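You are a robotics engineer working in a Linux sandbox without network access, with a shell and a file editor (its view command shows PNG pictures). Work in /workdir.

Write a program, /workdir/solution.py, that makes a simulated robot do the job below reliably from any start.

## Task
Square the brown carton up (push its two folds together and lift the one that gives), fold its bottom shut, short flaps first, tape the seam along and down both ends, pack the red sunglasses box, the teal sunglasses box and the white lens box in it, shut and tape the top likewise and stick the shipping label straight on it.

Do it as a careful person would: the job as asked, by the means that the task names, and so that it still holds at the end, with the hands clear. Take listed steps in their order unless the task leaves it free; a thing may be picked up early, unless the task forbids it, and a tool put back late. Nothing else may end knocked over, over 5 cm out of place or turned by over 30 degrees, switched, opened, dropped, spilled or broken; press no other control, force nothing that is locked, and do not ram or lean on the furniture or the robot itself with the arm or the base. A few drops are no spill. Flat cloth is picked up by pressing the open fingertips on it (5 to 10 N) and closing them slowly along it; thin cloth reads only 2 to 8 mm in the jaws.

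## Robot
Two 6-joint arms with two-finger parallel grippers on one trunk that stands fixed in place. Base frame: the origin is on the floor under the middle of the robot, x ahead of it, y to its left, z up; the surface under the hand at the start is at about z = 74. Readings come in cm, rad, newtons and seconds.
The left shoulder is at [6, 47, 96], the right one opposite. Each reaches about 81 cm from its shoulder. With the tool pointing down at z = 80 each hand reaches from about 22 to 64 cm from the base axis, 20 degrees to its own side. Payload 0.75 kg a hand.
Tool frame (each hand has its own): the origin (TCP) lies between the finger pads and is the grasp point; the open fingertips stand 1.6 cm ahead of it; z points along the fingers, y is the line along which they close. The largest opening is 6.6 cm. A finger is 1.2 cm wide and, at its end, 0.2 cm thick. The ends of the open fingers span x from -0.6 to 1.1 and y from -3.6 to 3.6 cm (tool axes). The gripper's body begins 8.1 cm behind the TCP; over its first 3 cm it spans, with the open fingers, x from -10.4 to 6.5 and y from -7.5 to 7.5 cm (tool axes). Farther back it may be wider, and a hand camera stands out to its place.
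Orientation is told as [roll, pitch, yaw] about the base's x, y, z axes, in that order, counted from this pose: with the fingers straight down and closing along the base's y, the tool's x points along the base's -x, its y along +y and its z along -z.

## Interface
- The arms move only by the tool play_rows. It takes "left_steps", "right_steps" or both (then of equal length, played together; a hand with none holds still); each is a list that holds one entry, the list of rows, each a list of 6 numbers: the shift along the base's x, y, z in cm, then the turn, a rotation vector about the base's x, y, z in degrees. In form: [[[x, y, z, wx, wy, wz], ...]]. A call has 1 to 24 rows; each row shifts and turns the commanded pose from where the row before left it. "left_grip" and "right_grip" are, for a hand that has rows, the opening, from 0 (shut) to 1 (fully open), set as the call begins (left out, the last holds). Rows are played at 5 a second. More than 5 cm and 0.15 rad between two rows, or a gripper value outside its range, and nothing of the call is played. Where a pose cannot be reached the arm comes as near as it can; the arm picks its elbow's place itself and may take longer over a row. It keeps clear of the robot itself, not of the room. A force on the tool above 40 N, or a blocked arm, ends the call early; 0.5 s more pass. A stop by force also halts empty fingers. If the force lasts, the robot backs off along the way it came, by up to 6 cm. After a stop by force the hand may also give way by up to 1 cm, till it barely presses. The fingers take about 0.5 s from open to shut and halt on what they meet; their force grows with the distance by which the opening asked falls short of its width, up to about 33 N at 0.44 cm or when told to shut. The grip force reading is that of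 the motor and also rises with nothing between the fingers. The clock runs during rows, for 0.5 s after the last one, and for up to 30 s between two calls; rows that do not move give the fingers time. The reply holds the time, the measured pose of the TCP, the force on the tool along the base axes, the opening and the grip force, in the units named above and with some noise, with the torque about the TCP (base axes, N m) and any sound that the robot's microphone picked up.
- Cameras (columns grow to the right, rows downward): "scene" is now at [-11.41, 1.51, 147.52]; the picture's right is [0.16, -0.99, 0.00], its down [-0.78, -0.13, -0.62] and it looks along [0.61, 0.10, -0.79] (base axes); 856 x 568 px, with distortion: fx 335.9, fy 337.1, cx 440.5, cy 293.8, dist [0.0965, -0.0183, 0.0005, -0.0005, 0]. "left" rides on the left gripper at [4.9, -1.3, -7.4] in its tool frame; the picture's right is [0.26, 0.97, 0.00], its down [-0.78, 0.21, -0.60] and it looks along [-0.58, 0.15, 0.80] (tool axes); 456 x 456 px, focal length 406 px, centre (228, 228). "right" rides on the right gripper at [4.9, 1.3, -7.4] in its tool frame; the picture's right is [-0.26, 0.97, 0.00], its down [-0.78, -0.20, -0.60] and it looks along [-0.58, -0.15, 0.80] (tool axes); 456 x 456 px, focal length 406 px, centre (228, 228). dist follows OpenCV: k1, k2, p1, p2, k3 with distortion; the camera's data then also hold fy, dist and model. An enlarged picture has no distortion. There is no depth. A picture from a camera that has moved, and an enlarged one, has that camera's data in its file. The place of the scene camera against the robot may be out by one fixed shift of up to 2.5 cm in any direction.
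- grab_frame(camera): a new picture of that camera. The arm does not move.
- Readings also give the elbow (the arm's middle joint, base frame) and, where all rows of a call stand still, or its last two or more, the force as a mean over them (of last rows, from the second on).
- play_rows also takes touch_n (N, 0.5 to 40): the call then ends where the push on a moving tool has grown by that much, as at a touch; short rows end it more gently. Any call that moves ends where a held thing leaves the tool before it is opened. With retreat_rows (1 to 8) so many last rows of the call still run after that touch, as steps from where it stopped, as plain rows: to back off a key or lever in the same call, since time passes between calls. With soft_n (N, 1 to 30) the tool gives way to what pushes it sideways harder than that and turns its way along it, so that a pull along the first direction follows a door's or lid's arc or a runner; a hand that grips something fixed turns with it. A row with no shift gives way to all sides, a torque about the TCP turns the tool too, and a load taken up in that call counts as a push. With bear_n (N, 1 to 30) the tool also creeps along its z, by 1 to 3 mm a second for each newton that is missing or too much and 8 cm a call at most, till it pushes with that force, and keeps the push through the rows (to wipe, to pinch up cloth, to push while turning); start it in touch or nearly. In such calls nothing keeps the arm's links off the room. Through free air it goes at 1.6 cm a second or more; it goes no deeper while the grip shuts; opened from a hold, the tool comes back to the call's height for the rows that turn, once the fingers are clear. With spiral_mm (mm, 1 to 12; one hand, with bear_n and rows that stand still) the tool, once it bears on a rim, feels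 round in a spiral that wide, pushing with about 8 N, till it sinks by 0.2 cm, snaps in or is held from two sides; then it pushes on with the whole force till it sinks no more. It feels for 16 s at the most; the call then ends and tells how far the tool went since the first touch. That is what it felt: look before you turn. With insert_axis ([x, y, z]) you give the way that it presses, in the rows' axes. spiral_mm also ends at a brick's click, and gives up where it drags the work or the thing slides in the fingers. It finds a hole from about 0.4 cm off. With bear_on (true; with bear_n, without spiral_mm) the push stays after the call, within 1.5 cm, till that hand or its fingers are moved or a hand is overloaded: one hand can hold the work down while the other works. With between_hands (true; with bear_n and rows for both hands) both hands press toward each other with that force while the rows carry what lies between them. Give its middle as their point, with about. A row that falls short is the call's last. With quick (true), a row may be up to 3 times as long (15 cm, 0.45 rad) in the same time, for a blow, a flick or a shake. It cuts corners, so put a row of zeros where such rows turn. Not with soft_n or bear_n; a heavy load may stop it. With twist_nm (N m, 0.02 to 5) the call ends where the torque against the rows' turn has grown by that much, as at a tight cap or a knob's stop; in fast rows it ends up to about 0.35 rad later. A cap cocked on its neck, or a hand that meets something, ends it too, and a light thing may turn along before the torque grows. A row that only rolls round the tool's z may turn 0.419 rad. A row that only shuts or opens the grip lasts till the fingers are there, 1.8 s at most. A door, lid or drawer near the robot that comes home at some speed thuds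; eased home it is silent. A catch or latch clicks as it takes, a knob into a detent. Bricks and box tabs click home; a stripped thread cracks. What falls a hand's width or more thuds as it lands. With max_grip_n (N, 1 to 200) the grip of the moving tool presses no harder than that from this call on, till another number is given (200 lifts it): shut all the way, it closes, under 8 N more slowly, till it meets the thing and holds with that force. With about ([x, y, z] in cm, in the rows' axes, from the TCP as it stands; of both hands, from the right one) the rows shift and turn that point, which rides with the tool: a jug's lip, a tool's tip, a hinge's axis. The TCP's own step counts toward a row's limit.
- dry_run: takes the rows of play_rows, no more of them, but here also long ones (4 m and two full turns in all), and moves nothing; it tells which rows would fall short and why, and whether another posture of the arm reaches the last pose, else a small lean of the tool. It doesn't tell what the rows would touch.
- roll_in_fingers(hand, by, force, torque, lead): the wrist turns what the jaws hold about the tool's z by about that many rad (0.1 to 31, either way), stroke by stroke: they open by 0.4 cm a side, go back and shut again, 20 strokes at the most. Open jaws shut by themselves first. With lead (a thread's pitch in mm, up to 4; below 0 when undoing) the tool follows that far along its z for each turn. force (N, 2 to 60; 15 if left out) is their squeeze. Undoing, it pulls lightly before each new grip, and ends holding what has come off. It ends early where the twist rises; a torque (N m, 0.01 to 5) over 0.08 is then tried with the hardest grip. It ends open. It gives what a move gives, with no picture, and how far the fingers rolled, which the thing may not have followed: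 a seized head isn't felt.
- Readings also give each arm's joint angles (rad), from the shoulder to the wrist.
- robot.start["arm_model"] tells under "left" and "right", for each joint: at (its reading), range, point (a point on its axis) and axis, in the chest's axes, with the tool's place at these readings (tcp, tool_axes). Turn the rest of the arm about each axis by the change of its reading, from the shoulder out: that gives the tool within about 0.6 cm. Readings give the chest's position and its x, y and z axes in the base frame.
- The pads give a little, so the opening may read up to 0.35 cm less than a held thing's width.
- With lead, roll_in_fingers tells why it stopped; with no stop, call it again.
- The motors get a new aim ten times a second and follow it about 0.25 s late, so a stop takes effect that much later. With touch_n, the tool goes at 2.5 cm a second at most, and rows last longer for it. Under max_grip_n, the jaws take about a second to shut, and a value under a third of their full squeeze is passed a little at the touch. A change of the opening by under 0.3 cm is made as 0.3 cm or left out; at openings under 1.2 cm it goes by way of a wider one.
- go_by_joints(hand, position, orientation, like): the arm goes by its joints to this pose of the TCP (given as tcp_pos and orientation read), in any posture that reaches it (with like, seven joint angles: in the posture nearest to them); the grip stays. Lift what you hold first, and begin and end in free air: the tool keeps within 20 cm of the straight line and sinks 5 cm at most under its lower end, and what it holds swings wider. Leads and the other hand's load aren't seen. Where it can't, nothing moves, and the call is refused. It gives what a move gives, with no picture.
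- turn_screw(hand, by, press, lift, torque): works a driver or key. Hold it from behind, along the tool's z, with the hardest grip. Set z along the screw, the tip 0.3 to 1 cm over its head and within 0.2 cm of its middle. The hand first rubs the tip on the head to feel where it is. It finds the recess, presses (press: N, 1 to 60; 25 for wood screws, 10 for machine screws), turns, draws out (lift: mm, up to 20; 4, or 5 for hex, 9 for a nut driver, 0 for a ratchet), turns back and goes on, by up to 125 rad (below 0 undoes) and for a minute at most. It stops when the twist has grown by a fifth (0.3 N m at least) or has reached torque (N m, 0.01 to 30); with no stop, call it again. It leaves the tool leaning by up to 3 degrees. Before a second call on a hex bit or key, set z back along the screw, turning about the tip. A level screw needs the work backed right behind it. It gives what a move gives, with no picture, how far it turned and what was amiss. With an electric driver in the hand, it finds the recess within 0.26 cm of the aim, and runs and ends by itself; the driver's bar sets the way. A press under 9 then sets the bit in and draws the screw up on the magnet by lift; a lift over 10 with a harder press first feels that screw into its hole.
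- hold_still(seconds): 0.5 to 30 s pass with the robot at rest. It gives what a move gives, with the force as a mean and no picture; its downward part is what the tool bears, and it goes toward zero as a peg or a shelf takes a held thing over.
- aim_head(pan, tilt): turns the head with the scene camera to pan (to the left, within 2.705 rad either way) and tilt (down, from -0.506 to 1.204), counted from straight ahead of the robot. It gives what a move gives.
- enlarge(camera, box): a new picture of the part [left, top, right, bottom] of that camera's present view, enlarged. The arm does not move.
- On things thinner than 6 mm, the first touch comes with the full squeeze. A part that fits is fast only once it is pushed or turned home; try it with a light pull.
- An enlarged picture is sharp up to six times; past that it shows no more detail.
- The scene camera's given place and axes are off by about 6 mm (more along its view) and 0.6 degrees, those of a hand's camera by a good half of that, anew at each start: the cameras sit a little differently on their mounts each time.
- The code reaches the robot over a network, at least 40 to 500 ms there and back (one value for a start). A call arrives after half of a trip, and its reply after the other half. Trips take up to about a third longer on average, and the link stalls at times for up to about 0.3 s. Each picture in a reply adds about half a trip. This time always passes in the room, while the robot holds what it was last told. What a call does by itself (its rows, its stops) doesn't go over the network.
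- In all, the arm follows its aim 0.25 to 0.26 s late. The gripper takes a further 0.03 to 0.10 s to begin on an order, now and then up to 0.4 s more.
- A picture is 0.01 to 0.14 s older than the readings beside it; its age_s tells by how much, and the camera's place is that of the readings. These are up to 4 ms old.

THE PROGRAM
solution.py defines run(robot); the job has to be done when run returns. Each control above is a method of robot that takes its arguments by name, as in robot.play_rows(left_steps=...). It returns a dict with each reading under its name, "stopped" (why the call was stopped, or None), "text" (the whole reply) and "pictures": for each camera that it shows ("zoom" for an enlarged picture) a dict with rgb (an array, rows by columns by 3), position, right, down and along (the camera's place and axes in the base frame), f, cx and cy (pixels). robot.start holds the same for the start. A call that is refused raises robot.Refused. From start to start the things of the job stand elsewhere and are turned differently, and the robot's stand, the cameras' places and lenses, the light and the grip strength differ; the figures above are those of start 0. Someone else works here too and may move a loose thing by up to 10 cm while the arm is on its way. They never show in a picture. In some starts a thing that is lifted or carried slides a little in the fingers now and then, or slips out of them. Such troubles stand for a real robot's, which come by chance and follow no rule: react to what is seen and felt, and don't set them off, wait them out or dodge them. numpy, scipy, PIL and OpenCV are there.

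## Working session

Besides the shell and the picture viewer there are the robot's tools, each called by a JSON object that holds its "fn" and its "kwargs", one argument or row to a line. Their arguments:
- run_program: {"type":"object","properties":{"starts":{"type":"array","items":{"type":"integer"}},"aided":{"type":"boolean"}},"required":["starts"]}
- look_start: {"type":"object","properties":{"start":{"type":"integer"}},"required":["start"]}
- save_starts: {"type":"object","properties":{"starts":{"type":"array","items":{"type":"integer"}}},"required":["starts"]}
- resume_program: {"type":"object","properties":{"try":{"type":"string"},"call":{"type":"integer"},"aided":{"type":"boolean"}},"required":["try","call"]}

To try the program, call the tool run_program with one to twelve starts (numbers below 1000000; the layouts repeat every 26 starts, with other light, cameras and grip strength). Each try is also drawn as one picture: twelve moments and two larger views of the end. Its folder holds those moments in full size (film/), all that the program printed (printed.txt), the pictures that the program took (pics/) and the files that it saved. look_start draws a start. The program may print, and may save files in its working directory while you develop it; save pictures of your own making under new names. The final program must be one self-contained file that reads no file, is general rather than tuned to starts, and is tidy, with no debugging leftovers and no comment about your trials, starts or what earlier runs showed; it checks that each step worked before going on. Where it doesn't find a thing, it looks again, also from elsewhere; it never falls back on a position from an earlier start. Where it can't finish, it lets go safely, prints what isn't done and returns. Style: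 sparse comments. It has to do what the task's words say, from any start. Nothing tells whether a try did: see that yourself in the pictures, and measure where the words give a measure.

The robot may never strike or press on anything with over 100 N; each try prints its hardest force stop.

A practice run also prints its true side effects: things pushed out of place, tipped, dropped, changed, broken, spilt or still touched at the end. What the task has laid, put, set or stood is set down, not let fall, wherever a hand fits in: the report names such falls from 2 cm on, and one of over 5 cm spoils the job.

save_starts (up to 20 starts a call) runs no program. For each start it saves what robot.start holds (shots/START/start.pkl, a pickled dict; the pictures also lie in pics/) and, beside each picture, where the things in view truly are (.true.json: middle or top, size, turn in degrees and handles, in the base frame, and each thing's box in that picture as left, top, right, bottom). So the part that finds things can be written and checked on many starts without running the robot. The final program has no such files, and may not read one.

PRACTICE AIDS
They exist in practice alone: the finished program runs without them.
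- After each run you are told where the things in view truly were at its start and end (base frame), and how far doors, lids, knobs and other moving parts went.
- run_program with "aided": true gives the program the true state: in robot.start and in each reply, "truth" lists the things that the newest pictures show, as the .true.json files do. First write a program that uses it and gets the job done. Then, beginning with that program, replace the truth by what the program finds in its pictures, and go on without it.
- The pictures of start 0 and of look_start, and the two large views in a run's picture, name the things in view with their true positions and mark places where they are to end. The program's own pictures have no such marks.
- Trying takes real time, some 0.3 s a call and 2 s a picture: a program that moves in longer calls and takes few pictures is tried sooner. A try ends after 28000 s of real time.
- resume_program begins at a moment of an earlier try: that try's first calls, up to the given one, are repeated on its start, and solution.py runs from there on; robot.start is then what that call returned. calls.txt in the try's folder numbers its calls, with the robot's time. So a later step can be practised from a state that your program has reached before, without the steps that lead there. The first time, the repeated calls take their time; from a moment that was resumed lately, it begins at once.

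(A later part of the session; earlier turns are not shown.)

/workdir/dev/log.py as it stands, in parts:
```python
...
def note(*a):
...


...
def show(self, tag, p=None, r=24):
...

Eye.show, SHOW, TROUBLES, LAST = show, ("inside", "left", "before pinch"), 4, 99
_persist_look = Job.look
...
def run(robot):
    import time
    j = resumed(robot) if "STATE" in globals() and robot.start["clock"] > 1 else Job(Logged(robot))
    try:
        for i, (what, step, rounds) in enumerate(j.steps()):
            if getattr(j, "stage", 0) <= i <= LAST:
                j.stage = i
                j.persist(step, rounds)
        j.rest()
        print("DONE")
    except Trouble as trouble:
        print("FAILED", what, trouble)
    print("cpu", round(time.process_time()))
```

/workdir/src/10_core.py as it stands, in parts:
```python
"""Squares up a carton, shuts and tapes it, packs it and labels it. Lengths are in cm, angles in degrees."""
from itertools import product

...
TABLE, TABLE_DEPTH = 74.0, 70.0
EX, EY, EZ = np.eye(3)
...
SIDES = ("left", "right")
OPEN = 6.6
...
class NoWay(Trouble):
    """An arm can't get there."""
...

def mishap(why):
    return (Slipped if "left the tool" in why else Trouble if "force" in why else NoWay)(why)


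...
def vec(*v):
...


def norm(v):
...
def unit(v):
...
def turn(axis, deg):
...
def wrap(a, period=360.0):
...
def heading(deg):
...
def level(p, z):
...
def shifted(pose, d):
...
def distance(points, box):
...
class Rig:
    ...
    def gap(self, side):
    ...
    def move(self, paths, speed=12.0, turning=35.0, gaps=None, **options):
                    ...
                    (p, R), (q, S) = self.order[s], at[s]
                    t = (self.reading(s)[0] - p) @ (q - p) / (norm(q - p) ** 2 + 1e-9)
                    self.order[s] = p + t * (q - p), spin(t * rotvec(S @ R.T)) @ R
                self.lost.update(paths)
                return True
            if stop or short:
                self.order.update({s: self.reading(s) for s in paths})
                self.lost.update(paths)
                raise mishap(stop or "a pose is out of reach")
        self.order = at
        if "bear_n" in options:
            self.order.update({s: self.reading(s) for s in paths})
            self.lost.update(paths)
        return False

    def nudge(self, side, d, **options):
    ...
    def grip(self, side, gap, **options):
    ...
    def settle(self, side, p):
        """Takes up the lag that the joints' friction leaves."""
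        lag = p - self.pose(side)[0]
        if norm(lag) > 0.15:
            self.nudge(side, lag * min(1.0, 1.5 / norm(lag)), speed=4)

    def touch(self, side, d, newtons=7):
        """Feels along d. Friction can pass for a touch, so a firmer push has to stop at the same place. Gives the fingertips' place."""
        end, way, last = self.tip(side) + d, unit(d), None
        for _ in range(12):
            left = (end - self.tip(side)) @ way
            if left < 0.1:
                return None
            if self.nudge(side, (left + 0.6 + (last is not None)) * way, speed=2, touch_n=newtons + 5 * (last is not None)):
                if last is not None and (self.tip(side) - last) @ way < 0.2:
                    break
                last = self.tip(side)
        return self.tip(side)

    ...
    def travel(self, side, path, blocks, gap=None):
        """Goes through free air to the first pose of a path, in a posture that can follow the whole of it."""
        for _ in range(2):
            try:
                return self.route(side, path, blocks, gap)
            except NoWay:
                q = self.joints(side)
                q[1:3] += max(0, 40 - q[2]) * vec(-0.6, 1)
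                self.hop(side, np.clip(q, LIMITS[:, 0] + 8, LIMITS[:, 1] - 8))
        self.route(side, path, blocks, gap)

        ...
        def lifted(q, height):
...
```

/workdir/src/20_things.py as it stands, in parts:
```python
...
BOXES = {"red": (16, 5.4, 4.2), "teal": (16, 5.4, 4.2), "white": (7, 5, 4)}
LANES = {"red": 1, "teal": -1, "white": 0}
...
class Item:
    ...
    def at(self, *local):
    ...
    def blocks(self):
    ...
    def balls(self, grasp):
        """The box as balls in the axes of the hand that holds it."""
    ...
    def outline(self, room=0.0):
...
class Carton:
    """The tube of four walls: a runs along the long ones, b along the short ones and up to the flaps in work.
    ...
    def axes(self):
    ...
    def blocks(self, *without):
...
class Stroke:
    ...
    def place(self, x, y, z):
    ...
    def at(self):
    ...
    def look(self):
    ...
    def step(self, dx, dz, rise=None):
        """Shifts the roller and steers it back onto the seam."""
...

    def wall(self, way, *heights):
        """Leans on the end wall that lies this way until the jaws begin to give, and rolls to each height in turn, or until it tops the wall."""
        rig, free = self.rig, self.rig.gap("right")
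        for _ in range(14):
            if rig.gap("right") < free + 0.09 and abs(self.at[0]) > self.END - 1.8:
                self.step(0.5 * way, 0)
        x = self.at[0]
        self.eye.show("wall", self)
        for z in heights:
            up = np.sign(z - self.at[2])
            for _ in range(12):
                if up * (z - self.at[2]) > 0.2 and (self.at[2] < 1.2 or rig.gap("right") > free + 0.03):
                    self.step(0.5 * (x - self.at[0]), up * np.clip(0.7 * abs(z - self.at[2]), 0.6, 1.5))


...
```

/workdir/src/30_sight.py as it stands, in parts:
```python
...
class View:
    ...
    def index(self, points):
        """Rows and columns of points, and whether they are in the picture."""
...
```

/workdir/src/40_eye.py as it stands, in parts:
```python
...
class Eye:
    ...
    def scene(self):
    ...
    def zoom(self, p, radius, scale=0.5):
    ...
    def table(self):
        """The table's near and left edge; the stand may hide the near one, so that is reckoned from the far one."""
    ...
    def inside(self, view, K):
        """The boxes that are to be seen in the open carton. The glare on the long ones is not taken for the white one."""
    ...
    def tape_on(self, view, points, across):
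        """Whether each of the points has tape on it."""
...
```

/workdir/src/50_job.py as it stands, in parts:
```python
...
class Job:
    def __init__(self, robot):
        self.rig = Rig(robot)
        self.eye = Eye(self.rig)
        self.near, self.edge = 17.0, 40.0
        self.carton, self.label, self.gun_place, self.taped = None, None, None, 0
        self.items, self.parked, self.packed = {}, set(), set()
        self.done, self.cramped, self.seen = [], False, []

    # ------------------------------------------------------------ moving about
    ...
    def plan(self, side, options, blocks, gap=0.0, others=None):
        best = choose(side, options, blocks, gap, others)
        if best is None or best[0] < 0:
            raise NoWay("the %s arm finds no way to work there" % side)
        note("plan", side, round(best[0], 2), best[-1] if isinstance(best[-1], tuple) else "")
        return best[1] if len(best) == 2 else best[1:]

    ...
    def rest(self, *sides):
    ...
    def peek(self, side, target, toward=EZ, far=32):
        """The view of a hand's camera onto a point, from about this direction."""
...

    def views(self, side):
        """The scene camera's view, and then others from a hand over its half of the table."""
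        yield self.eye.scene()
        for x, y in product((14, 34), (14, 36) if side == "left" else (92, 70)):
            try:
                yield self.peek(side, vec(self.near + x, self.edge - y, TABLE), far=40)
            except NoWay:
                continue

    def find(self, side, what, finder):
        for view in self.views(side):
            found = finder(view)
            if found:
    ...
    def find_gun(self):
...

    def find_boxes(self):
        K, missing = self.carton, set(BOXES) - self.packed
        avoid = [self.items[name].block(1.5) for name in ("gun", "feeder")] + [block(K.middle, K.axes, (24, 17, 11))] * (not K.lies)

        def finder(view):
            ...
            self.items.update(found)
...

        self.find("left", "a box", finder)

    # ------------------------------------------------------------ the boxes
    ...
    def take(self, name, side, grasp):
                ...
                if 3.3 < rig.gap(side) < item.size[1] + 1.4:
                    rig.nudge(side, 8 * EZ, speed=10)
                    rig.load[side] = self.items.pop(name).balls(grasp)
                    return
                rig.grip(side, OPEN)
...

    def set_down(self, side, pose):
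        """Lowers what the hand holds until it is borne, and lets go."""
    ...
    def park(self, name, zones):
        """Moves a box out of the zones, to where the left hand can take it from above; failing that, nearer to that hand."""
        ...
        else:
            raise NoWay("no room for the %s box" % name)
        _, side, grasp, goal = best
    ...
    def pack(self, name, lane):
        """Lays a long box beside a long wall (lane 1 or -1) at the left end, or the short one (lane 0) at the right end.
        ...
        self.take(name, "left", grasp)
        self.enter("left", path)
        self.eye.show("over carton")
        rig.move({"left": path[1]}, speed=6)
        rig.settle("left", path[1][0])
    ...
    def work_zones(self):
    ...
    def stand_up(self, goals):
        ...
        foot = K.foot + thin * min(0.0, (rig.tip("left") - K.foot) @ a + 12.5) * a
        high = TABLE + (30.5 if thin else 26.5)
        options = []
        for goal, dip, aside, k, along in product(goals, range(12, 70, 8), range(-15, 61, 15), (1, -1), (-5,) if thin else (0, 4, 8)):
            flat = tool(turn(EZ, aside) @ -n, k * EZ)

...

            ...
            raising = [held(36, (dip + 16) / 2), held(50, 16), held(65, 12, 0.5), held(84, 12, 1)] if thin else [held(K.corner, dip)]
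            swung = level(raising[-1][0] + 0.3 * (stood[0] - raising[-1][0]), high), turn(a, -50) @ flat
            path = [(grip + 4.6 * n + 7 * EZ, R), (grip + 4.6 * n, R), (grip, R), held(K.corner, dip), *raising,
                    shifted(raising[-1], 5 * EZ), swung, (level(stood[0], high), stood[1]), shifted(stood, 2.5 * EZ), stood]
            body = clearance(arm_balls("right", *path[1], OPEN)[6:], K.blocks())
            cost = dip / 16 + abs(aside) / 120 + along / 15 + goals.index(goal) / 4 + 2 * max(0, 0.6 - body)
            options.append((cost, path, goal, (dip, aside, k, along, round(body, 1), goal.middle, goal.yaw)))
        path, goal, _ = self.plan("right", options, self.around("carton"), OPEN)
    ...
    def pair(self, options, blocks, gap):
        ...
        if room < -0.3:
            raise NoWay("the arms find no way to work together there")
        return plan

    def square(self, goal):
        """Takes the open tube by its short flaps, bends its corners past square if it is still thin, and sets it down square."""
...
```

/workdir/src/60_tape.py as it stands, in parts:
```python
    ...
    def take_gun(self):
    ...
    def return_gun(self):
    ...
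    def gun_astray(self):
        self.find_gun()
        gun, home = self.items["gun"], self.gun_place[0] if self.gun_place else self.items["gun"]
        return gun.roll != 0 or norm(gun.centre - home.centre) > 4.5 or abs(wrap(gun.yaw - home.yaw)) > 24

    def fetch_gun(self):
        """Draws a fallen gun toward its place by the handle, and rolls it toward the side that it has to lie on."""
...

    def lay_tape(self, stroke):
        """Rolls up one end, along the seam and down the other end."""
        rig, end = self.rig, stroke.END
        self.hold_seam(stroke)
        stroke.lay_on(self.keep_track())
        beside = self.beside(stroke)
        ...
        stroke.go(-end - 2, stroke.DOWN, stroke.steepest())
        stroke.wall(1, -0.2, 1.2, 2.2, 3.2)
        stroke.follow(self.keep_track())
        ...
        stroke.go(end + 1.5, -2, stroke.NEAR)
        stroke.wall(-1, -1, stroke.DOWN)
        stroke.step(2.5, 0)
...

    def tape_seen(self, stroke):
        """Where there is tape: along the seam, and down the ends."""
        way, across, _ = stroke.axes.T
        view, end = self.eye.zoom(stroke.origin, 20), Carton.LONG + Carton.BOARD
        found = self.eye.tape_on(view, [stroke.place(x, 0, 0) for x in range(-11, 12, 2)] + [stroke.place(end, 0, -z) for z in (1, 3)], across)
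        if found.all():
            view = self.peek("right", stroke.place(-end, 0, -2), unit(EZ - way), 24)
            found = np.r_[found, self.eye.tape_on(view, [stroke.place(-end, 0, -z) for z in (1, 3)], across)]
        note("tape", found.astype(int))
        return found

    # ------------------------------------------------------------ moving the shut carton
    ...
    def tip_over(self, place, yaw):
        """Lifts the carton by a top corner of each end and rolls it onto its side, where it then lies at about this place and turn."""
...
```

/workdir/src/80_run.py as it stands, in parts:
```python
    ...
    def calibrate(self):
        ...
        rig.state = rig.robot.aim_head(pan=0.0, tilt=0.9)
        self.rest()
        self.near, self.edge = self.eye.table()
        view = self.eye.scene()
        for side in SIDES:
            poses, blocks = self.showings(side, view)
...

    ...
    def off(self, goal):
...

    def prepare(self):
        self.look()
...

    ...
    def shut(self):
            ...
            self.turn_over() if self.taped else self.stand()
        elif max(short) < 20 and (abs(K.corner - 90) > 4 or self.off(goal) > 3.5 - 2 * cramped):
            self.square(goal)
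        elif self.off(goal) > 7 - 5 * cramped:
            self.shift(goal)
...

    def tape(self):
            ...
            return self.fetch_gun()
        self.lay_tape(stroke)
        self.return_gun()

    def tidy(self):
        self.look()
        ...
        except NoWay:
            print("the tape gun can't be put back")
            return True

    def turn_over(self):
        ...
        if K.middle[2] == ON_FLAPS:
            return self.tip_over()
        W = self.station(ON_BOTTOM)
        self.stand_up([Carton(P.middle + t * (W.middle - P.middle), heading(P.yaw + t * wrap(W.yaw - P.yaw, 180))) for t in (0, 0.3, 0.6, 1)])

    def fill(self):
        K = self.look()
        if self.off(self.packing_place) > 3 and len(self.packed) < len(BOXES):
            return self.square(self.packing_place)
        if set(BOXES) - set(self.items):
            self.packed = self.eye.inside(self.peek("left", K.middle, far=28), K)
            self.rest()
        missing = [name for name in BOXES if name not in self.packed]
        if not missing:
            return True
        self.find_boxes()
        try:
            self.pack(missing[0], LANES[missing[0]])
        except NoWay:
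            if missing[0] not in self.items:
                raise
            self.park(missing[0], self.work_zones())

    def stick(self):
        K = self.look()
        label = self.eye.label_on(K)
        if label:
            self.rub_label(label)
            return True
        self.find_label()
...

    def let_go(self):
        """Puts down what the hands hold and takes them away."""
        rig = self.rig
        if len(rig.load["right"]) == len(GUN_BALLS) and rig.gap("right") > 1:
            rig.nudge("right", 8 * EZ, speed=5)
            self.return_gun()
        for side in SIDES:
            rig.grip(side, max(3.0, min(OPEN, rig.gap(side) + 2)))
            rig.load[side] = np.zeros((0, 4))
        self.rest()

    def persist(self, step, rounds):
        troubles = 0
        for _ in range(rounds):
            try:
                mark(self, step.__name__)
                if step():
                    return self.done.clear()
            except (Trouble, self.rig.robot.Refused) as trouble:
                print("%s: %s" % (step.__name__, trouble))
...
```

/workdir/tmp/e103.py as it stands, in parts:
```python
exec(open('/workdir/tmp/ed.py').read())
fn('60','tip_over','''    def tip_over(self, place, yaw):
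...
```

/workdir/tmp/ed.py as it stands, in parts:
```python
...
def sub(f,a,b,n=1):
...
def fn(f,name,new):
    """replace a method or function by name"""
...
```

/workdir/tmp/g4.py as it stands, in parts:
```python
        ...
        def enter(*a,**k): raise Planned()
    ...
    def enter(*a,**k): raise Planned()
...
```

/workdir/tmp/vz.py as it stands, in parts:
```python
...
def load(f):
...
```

```bash
cd /workdir && sed -n 14,31p src/10_core.py; cat > tmp/e104.py <<'E'
exec(open('/workdir/tmp/ed.py').read())
sub('10','''def mishap(why):
    return (Slipped if "left the tool" in why else Trouble if "force" in why else NoWay)(why)
''','''class NoPlan(NoWay):
    """A move was not begun."""


class Short(NoWay):
    """A move ended at the limit of the arm's reach."""


def mishap(why):
    return (Slipped if "left the tool" in why else Trouble if "force" in why else NoWay)(why)


def first_of(action, choices):
    """Does an action with the first of the choices for which there is a plan."""
    for choice in choices[:-1]:
        with suppress(NoPlan):
            return action(*choice)
    return action(*choices[-1])
''')
sub('10','from itertools import product','from contextlib import suppress\nfrom itertools import product')
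sub('10','''raise mishap(stop or "a pose is out of reach")''','''raise mishap(stop) if stop else Short("a pose is out of reach")''')
sub('10','''        if norm(lag) > 0.15:
            self.nudge(side, lag * min(1.0, 1.5 / norm(lag)), speed=4)
''','''        if norm(lag) > 0.15:
            with suppress(Short):
                self.nudge(side, lag * min(1.0, 1.5 / norm(lag)), speed=4)
''')
sub('10','''            if self.nudge(side, (left + 0.6 + (last is not None)) * way, speed=2, touch_n=newtons + 5 * (last is not None)):
                if last''','''            try:
                stopped = self.nudge(side, (left + 0.6 + (last is not None)) * way, speed=2, touch_n=newtons + 5 * (last is not None))
            except Short:
                return None
            if stopped:
                if last''')
sub('50','raise NoWay("the %s arm finds no way to work there" % side)','raise NoPlan("the %s arm finds no way to work there" % side)')
sub('50','raise NoWay("no room for the %s box" % name)','raise NoPlan("no room for the %s box" % name)')
sub('50','raise NoWay("the arms find no way to work together there")','raise NoPlan("the arms find no way to work together there")')
sub('50','''                except NoWay:
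                    if hinders:''','''                except NoPlan:
                    if hinders:''')
sub('80','''        except NoWay:
            return self.fetch_gun()''','''        except NoPlan:
            return self.fetch_gun()''')
sub('80','''        except NoWay:
            print("the tape gun can't''','''        except NoPlan:
            print("the tape gun can't''')
sub('80','''        except NoWay:
            if missing[0] not in self.items:
                raise
            self.park''','''        except NoPlan:
            self.park''')
# a held box goes back
sub('50','''        self.items, self.parked, self.packed = {}, set(), set()
''','''        self.items, self.parked, self.lowered, self.packed, self.source = {}, set(), set(), set(), {}
''')
sub('50','''                    rig.nudge(side, 8 * EZ, speed=10)
                    rig.load[side] = self.items.pop(name).balls(grasp)
''','''                    rig.load[side], self.source[side] = self.items.pop(name).balls(grasp), pose
                    rig.nudge(side, 8 * EZ, speed=10)
''')
fn('80','let_go','''    def let_go(self):
        """Puts back what the hands hold and takes them away."""
        rig = self.rig
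        for side in SIDES:
            with suppress(Trouble, rig.robot.Refused):
                if len(rig.load[side]) and 1 < rig.gap(side) < OPEN - 0.5:
                    rig.nudge(side, 8 * EZ, speed=5)
                    self.put_back(side)
            rig.grip(side, max(3.0, min(OPEN, rig.gap(side) + 2)))
            rig.load[side] = np.zeros((0, 4))
        self.rest()

    def put_back(self, side):
        if self.rig.gap(side) < 3.3:
            return self.return_gun()
        self.enter(side, [shifted(self.source[side], 7 * EZ), self.source[side]])
        self.set_down(side, self.source[side])
        self.rig.nudge(side, 8 * EZ)
''')
sub('50','''        self.enter("left", path)
        self.eye.show("over carton")
''','''        self.enter("left", path)
        self.lowered.add(name)
''')
sub('50','''    def views(self, side):
        """The scene camera's view, and then others from a hand over its half of the table."""
        yield self.eye.scene()
        for x, y in product((14, 34), (14, 36) if side == "left" else (92, 70)):
            try:
                yield self.peek(side, vec(self.near + x, self.edge - y, TABLE), far=40)
            except NoWay:
                continue

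    def find(self, side, what, finder):
        for view in self.views(side):
''','''    def views(self, side, last):
        """The scene camera's view, and then others from a hand: where things were last seen, and over its half of the table."""
        yield self.eye.scene()
        for p in [*last, *(vec(self.near + x, self.edge - y, TABLE) for x, y in product((14, 34), (14, 36) if side == "left" else (92, 70)))]:
            with suppress(NoWay):
                yield self.peek(side, p, far=40)

    def find(self, side, what, finder, last=()):
        for view in self.views(side, last):
''')
sub('50','''        self.find("left", "a box", finder)
''','''        self.find("left", "a box", finder, (self.items[name].centre for name in BOXES if name in missing and name in self.items))
''')
sub('50','''        for p in [*last, *(vec(self.near + x, self.edge - y, TABLE) for x, y in product((14, 34), (14, 36) if side == "left" else (92, 70)))]:''',
 '''        for p in [*last] + [vec(self.near + x, self.edge - y, TABLE) for x, y in product((14, 34), (14, 36) if side == "left" else (92, 70))]:''')
sub('50','''    def find_boxes(self):
        K, missing = self.carton, set(BOXES) - self.packed
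''','''    def find_boxes(self, names=tuple(BOXES)):
        K, missing = self.carton, set(names)
''')
fn('80','fill','''    def fill(self):
        K = self.look()
        if set(BOXES) - set(self.items):
            self.packed |= self.eye.inside(self.peek("left", K.middle, far=28), K) - set(self.items)
            self.rest()
        missing = [name for name in BOXES if name not in self.packed]
        if not missing:
            return True
        if self.off(self.packing_place) > 3 and self.done[-2:] != ["square"] * 2:
            return self.move_tube(self.packing_place)
        try:
            self.find_boxes(missing)
        except Trouble:
            hidden = self.lowered - self.packed - set(self.items)
            if not hidden:
                raise
            self.packed |= hidden
            return False
        self.done.append("pack")
        try:
            self.pack(missing[0], LANES[missing[0]])
        except NoPlan:
            self.park(missing[0], self.work_zones())
''')
sub('80','''    def prepare(self):''','''    def toward(self, goal, share):
        K = self.carton
        return Carton(K.middle + share * (goal.middle - K.middle), heading(K.yaw + share * wrap(goal.yaw - K.yaw, 180)))

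    def move_tube(self, goal):
        self.done.append("square")
        first_of(self.square, [(self.toward(goal, share),) for share in (1, 0.88, 0.7, 0.4, 0)])

    def prepare(self):''')
sub('80','''        elif max(short) < 20 and (abs(K.corner - 90) > 4 or self.off(goal) > 3.5 - 2 * cramped):
            self.square(goal)
''','''        elif max(short) < 20 and (abs(K.corner - 90) > 4 or self.off(goal) > 3.5 - 2 * cramped and self.done.count("square") < 4):
            self.move_tube(goal)
''')
sub('80','''            return self.tip_over()
''','''            return first_of(self.tip_over, [(vec(max(40, self.near + 11) + x, y, 0), yaw) for x, y, yaw in ((0, -15, -45), (0, -15, -54), (-2, -16, K.yaw))])
''')
# the thin tube sags to the left as it leaves the fingers
sub('50','''            swung = level(raising[-1][0] + 0.3 * (stood[0] - raising[-1][0]), high), turn(a, -50) @ flat
''','''            lifted = shifted(raising[-1], 5 * EZ + 8 * thin * a)
            drift = 0.3 * (stood[0] - lifted[0])
            swung = level(lifted[0] + drift - thin * (drift @ a) * a, high), turn(a, -50) @ flat
''')
sub('50','''                    shifted(raising[-1], 5 * EZ), swung,''','''                    lifted, swung,''')
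sub('50','''            cost = dip / 16 + abs(aside) / 120 + along / 15 + goals.index(goal) / 4 + 2 * max(0, 0.6 - body)
''','''            cost = dip / 16 + abs(aside) / 120 + along / 15 + goals.index(goal) / 4 + 2 * max(0, 0.6 - body) + crowded[goals.index(goal)]
''')
sub('50','''        high = TABLE + (30.5 if thin else 26.5)
''','''        high = TABLE + (30.5 if thin else 26.5)
        crowded = [2 * any(distance(item.outline(), b).min() < 1 for item in self.items.values() for b in goal.blocks()) for goal in goals]
''')
# wall press
sub('20','''    def wall(self, way, *heights):
        """Leans on the end wall that lies this way until the jaws begin to give, and rolls to each height in turn, or until it tops the wall."""
''','''    def wall(self, way, more, *heights):
        """Leans on the end wall that lies this way until the jaws begin to give, and some more; then rolls to each height, or until it tops the wall."""
''')
sub('20','''        x = self.at[0]
        self.eye.show("wall", self)
''','''        if more:
            self.step(more * way, 0)
        x = self.at[0]
        note("press", round(more, 2), round(rig.gap("right") - free, 2), rig.state["right_gripper_force"])
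        self.eye.show("wall", self)
''')
sub('60','''    def lay_tape(self, stroke):
        """Rolls up one end, along the seam and down the other end."""
        rig, end = self.rig, stroke.END
''','''    def lay_tape(self, stroke):
        """Rolls up one end, along the seam and down the other end. Weak jaws give way early, so they lean on the ends further."""
        rig, end = self.rig, stroke.END
        more = np.clip(0.13 * max(0, 29 - rig.state["right_gripper_force"]) * vec(1, 0.4) + 0.6 * self.bare, 0, (2.7, 1.4))
''')
sub('60','stroke.wall(1, -0.2,','stroke.wall(1, more[0], -0.2,')
sub('60','stroke.wall(-1, -1, stroke.DOWN)','stroke.wall(-1, more[1], -1, stroke.DOWN)')
fn('60','tape_seen','''    def tape_seen(self, stroke):
        """Where there is tape: along the seam, down the near end and down the far end."""
        way, across, _ = stroke.axes.T
        view, end = self.eye.zoom(stroke.origin, 20), Carton.LONG + Carton.BOARD
        found = self.eye.tape_on(view, [stroke.place(x, 0, 0) for x in range(-11, 12, 2)] + [stroke.place(end, 0, -z) for z in (1, 3)], across)
        if found.sum() > 6:
            view = self.peek("right", stroke.place(-end, 0, -2), unit(EZ - way), 24)
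        found = np.r_[found, self.eye.tape_on(view, [stroke.place(-end, 0, -z) for z in (1, 3)], across) & (found.sum() > 6)]
        note("tape", found.astype(int))
        return found
''')
sub('80','''        if found.all():
            self.taped += 1
            return True
''','''        if found.all() or found[:12].all() and self.done.count("stroke") >= 5:
            self.undone += ["the tape doesn't go down both ends"] * (not found.all())
            self.taped += 1
            return True
        if self.done[-1:] == ["stroke"] and found.sum() > 6:
            self.bare += (not found[14:].all(), not found[12:14].all())
            self.done.append("check")
''')
sub('80','''        self.lay_tape(stroke)
        self.return_gun()
''','''        self.lay_tape(stroke)
        self.done.append("stroke")
        self.return_gun()
''')
sub('80','''        self.find_gun()
        try:
            self.take_gun()''','''        self.rest()
        self.find_gun()
        try:
            self.take_gun()''')
sub('50','''        self.done, self.cramped, self.seen = [], False, []
''','''        self.done, self.undone, self.cramped, self.seen, self.bare = [], [], False, [], np.zeros(2)
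''')
sub('80','''            print("the tape gun can't be put back")
''','''            self.undone.append("the tape gun isn't back in its place")
''')
E
cp -r src /tmp/src_101; python3 tmp/e104.py; sed -i 's/        print("DONE")/        print("DONE", j.undone)/; s/("inside", "left", "before pinch"), 4, 99/("inside", "hanging", "before pinch", "clasp 3"), 6, 99/' dev/log.py; cat src/70_label.py; grep -n "def outline" -A6 src/20_things.py; awk '/MARK turn_over/{f=1} /MARK fill/{f=0} f' runs/101_start2/notes.txt | grep -E "LOOK|pair|wide|TROU" | cut -c1-160
```

```text
OPEN = 6.6


class Trouble(Exception):
    """A step did not work."""


class NoWay(Trouble):
    """An arm can't get there."""


class Slipped(Trouble):
    """What a hand held has left it."""


def mishap(why):
    return (Slipped if "left the tool" in why else Trouble if "force" in why else NoWay)(why)


    # ------------------------------------------------------------ the label

    def label_place(self, k):
        """On one of the long top flaps, along the seam."""
        K = self.carton
        goal = Item(K.top, K.yaw + 180 * (cos(K.yaw - SEAM) > 0), LABEL)
        goal.centre = K.top + 4.0 * k * goal.axes[:, 1]
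        return goal

    def pressing(self, goal, others=None):
        options = []
        for lean, aside, q in product((10, 20, 30, 40), range(-30, 31, 15), (1, -1)):
            R = tool(-cos(lean) * EZ - sin(lean) * goal.axes[:, 0] + sin(aside) * goal.axes[:, 1], q * goal.axes[:, 1])
            options.append((abs(lean - 20) / 60 + abs(aside) / 20, [tip(goal.at(x, 0, z), R) for x, z in ((4, 7), (2.5, 0), (-4.5, 0))]))
        return self.plan("right", options, self.around("carton"), 4.0, others)

    def take_label(self, label, goal):
        """Pinches the label's free end and draws it off the feeder. Gives the hand's turn against the label."""
        rig = self.rig
        label = self.eye.sheet(self.peek("left", label.centre, far=26), label.centre, label.yaw) or label
        grip, way = level(label.at(-4.3, 0, 0), LABEL_HEIGHT), label.axes[:, 0]
        options = []
        for aside, q, dip in product((0, -15, 15, -30, 30), (1, -1), (18, 25)):
            hold = tool(heading(aside), q * EZ)
            R = label.axes @ turn(EY, dip) @ hold
            path = [tip(grip - back * way + up * EZ, R) for back, up in ((5, 8), (4, 0), (0, 0), (4, 3), (8, 10))]
            path += [tip(goal.at(-4.4, 0, z), goal.axes @ turn(EY, 30) @ hold) for z in (14, 0)]
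            options.append((abs(aside) / 30 + dip / 50, path, hold, (aside, q, dip)))
        path, hold, _ = self.plan("left", options, self.around("carton"), 3.0)
        self.enter("left", path, 3.5)
        rig.move({"left": path[1]}, speed=6)
        rig.settle("left", path[1][0])
        rig.nudge("left", 4 * way, speed=4)
        rig.settle("left", path[2][0])
        rig.grip("left", 0, max_grip_n=200)
        self.eye.show("pinched", grip, 9)
        rig.move({"left": path[3:5]}, speed=3)
        return hold

    def lay_label(self, goal, hold):
        """Lets the label's far end down first, and holds that while the finger comes off the glue."""
        rig, way = self.rig, goal.axes[:, 0]

        def held(droop):
            return tip(goal.at(5.6 - 10 * cos(droop), 0, 10 * sin(droop)), goal.axes @ turn(EY, 30) @ hold)

        press = self.pressing(goal, [arm_balls("left", *held(8), 3.0)] * 2 + [arm_balls("left", *REST["left"])])
        self.approach({"left": [shifted(held(45), 6 * EZ), held(5)]}, None)
        rig.move({"left": shifted(held(45), 2.5 * EZ)}, speed=4)
        rig.settle("left", held(45)[0] + 2.5 * EZ)
        lag = level(rig.aim["left"][0] - held(45)[0], 0)
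        rig.move({"left": [shifted(held(t), lag) for t in (45, 32, 20, 10)]}, speed=2.5)
        self.enter("right", press, 4.0)
        rig.move({"right": shifted(press[1], 2 * EZ)}, speed=5)
        rig.touch("right", -4 * EZ)
        rig.nudge("right", -1.6 * EZ, speed=3)
        self.eye.show("pressed", goal.centre, 10)
        rig.grip("left", 1.5)
        rig.nudge("left", -4.5 * way, speed=2)
        self.eye.show("left", goal.centre, 10)
        rig.nudge("left", -3 * way + 6 * EZ, speed=6)
        rig.nudge("right", 7 * EZ, speed=6)

    def rub_label(self, label):
        rig, press = self.rig, self.pressing(label)
        self.approach({"right": press}, 4.0)
        rig.move({"right": tip(label.at(4.5, 0, 2), press[1][1])}, speed=6)
        rig.touch("right", -4 * EZ)
        depth = rig.tip("right")[2] - label.centre[2] - 1.5
        rig.move({"right": [tip(label.at(x, 0, depth + z), press[1][1]) for x in np.linspace(4.5, -4.5, 5) for z in (3.5, 0, 0, 3.5)]}, speed=4)
        rig.nudge("right", 5 * EZ)
43:    def outline(self, room=0.0):
44-        x, y = self.size[:2] / 2 + room
45-        edge = [(t * x, k * y, 0) for t in np.linspace(-1, 1, 9) for k in (-1, 0, 1)]
46-        return self.centre + np.array(edge) @ self.axes.T
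47-
48-
49-class Carton:
   LOOK 510 z88 [ 38.4 -15.9 -44.7  89.2  90.   90.   90.   90. ] | truth [32.1, -22.7, 87.6] -45.0 {bb90, fb90, lb90, rb90, ft1, rw89}
   pair 1.04 [(-45, 75, -1), (-60, 30, 1)]
   wide [(95, 0.58), (142, 0.81), (99, 0.6), (124, 0.66)]
   LOOK 536 z88 [ 49.3  -4.  -43.3  89.2  90.   90.   90.   90. ] | truth [43.5, -11.0, 87.6] -43.0 {}
   pair 1.48 [(-60, 45, 1), (-60, 30, 1)]
   LOOK 560 lies [ 43.9 -11.2 -44.5  90.    0.    0.    0.    0. ] | truth [43.8, -11.8, 91.5] -44.0 {bb90, bw91, fb90, lb90, rb90, lw89, bt1, ft-1, rw89, rt0}
   LOOK 580 z79 [ 37.8 -16.3 -36.5  90.    2.5  -0.1   1.5  -2.4] | truth [42.8, -9.8, 79.2] -37.0 {bw91, bt1, rt0}
```

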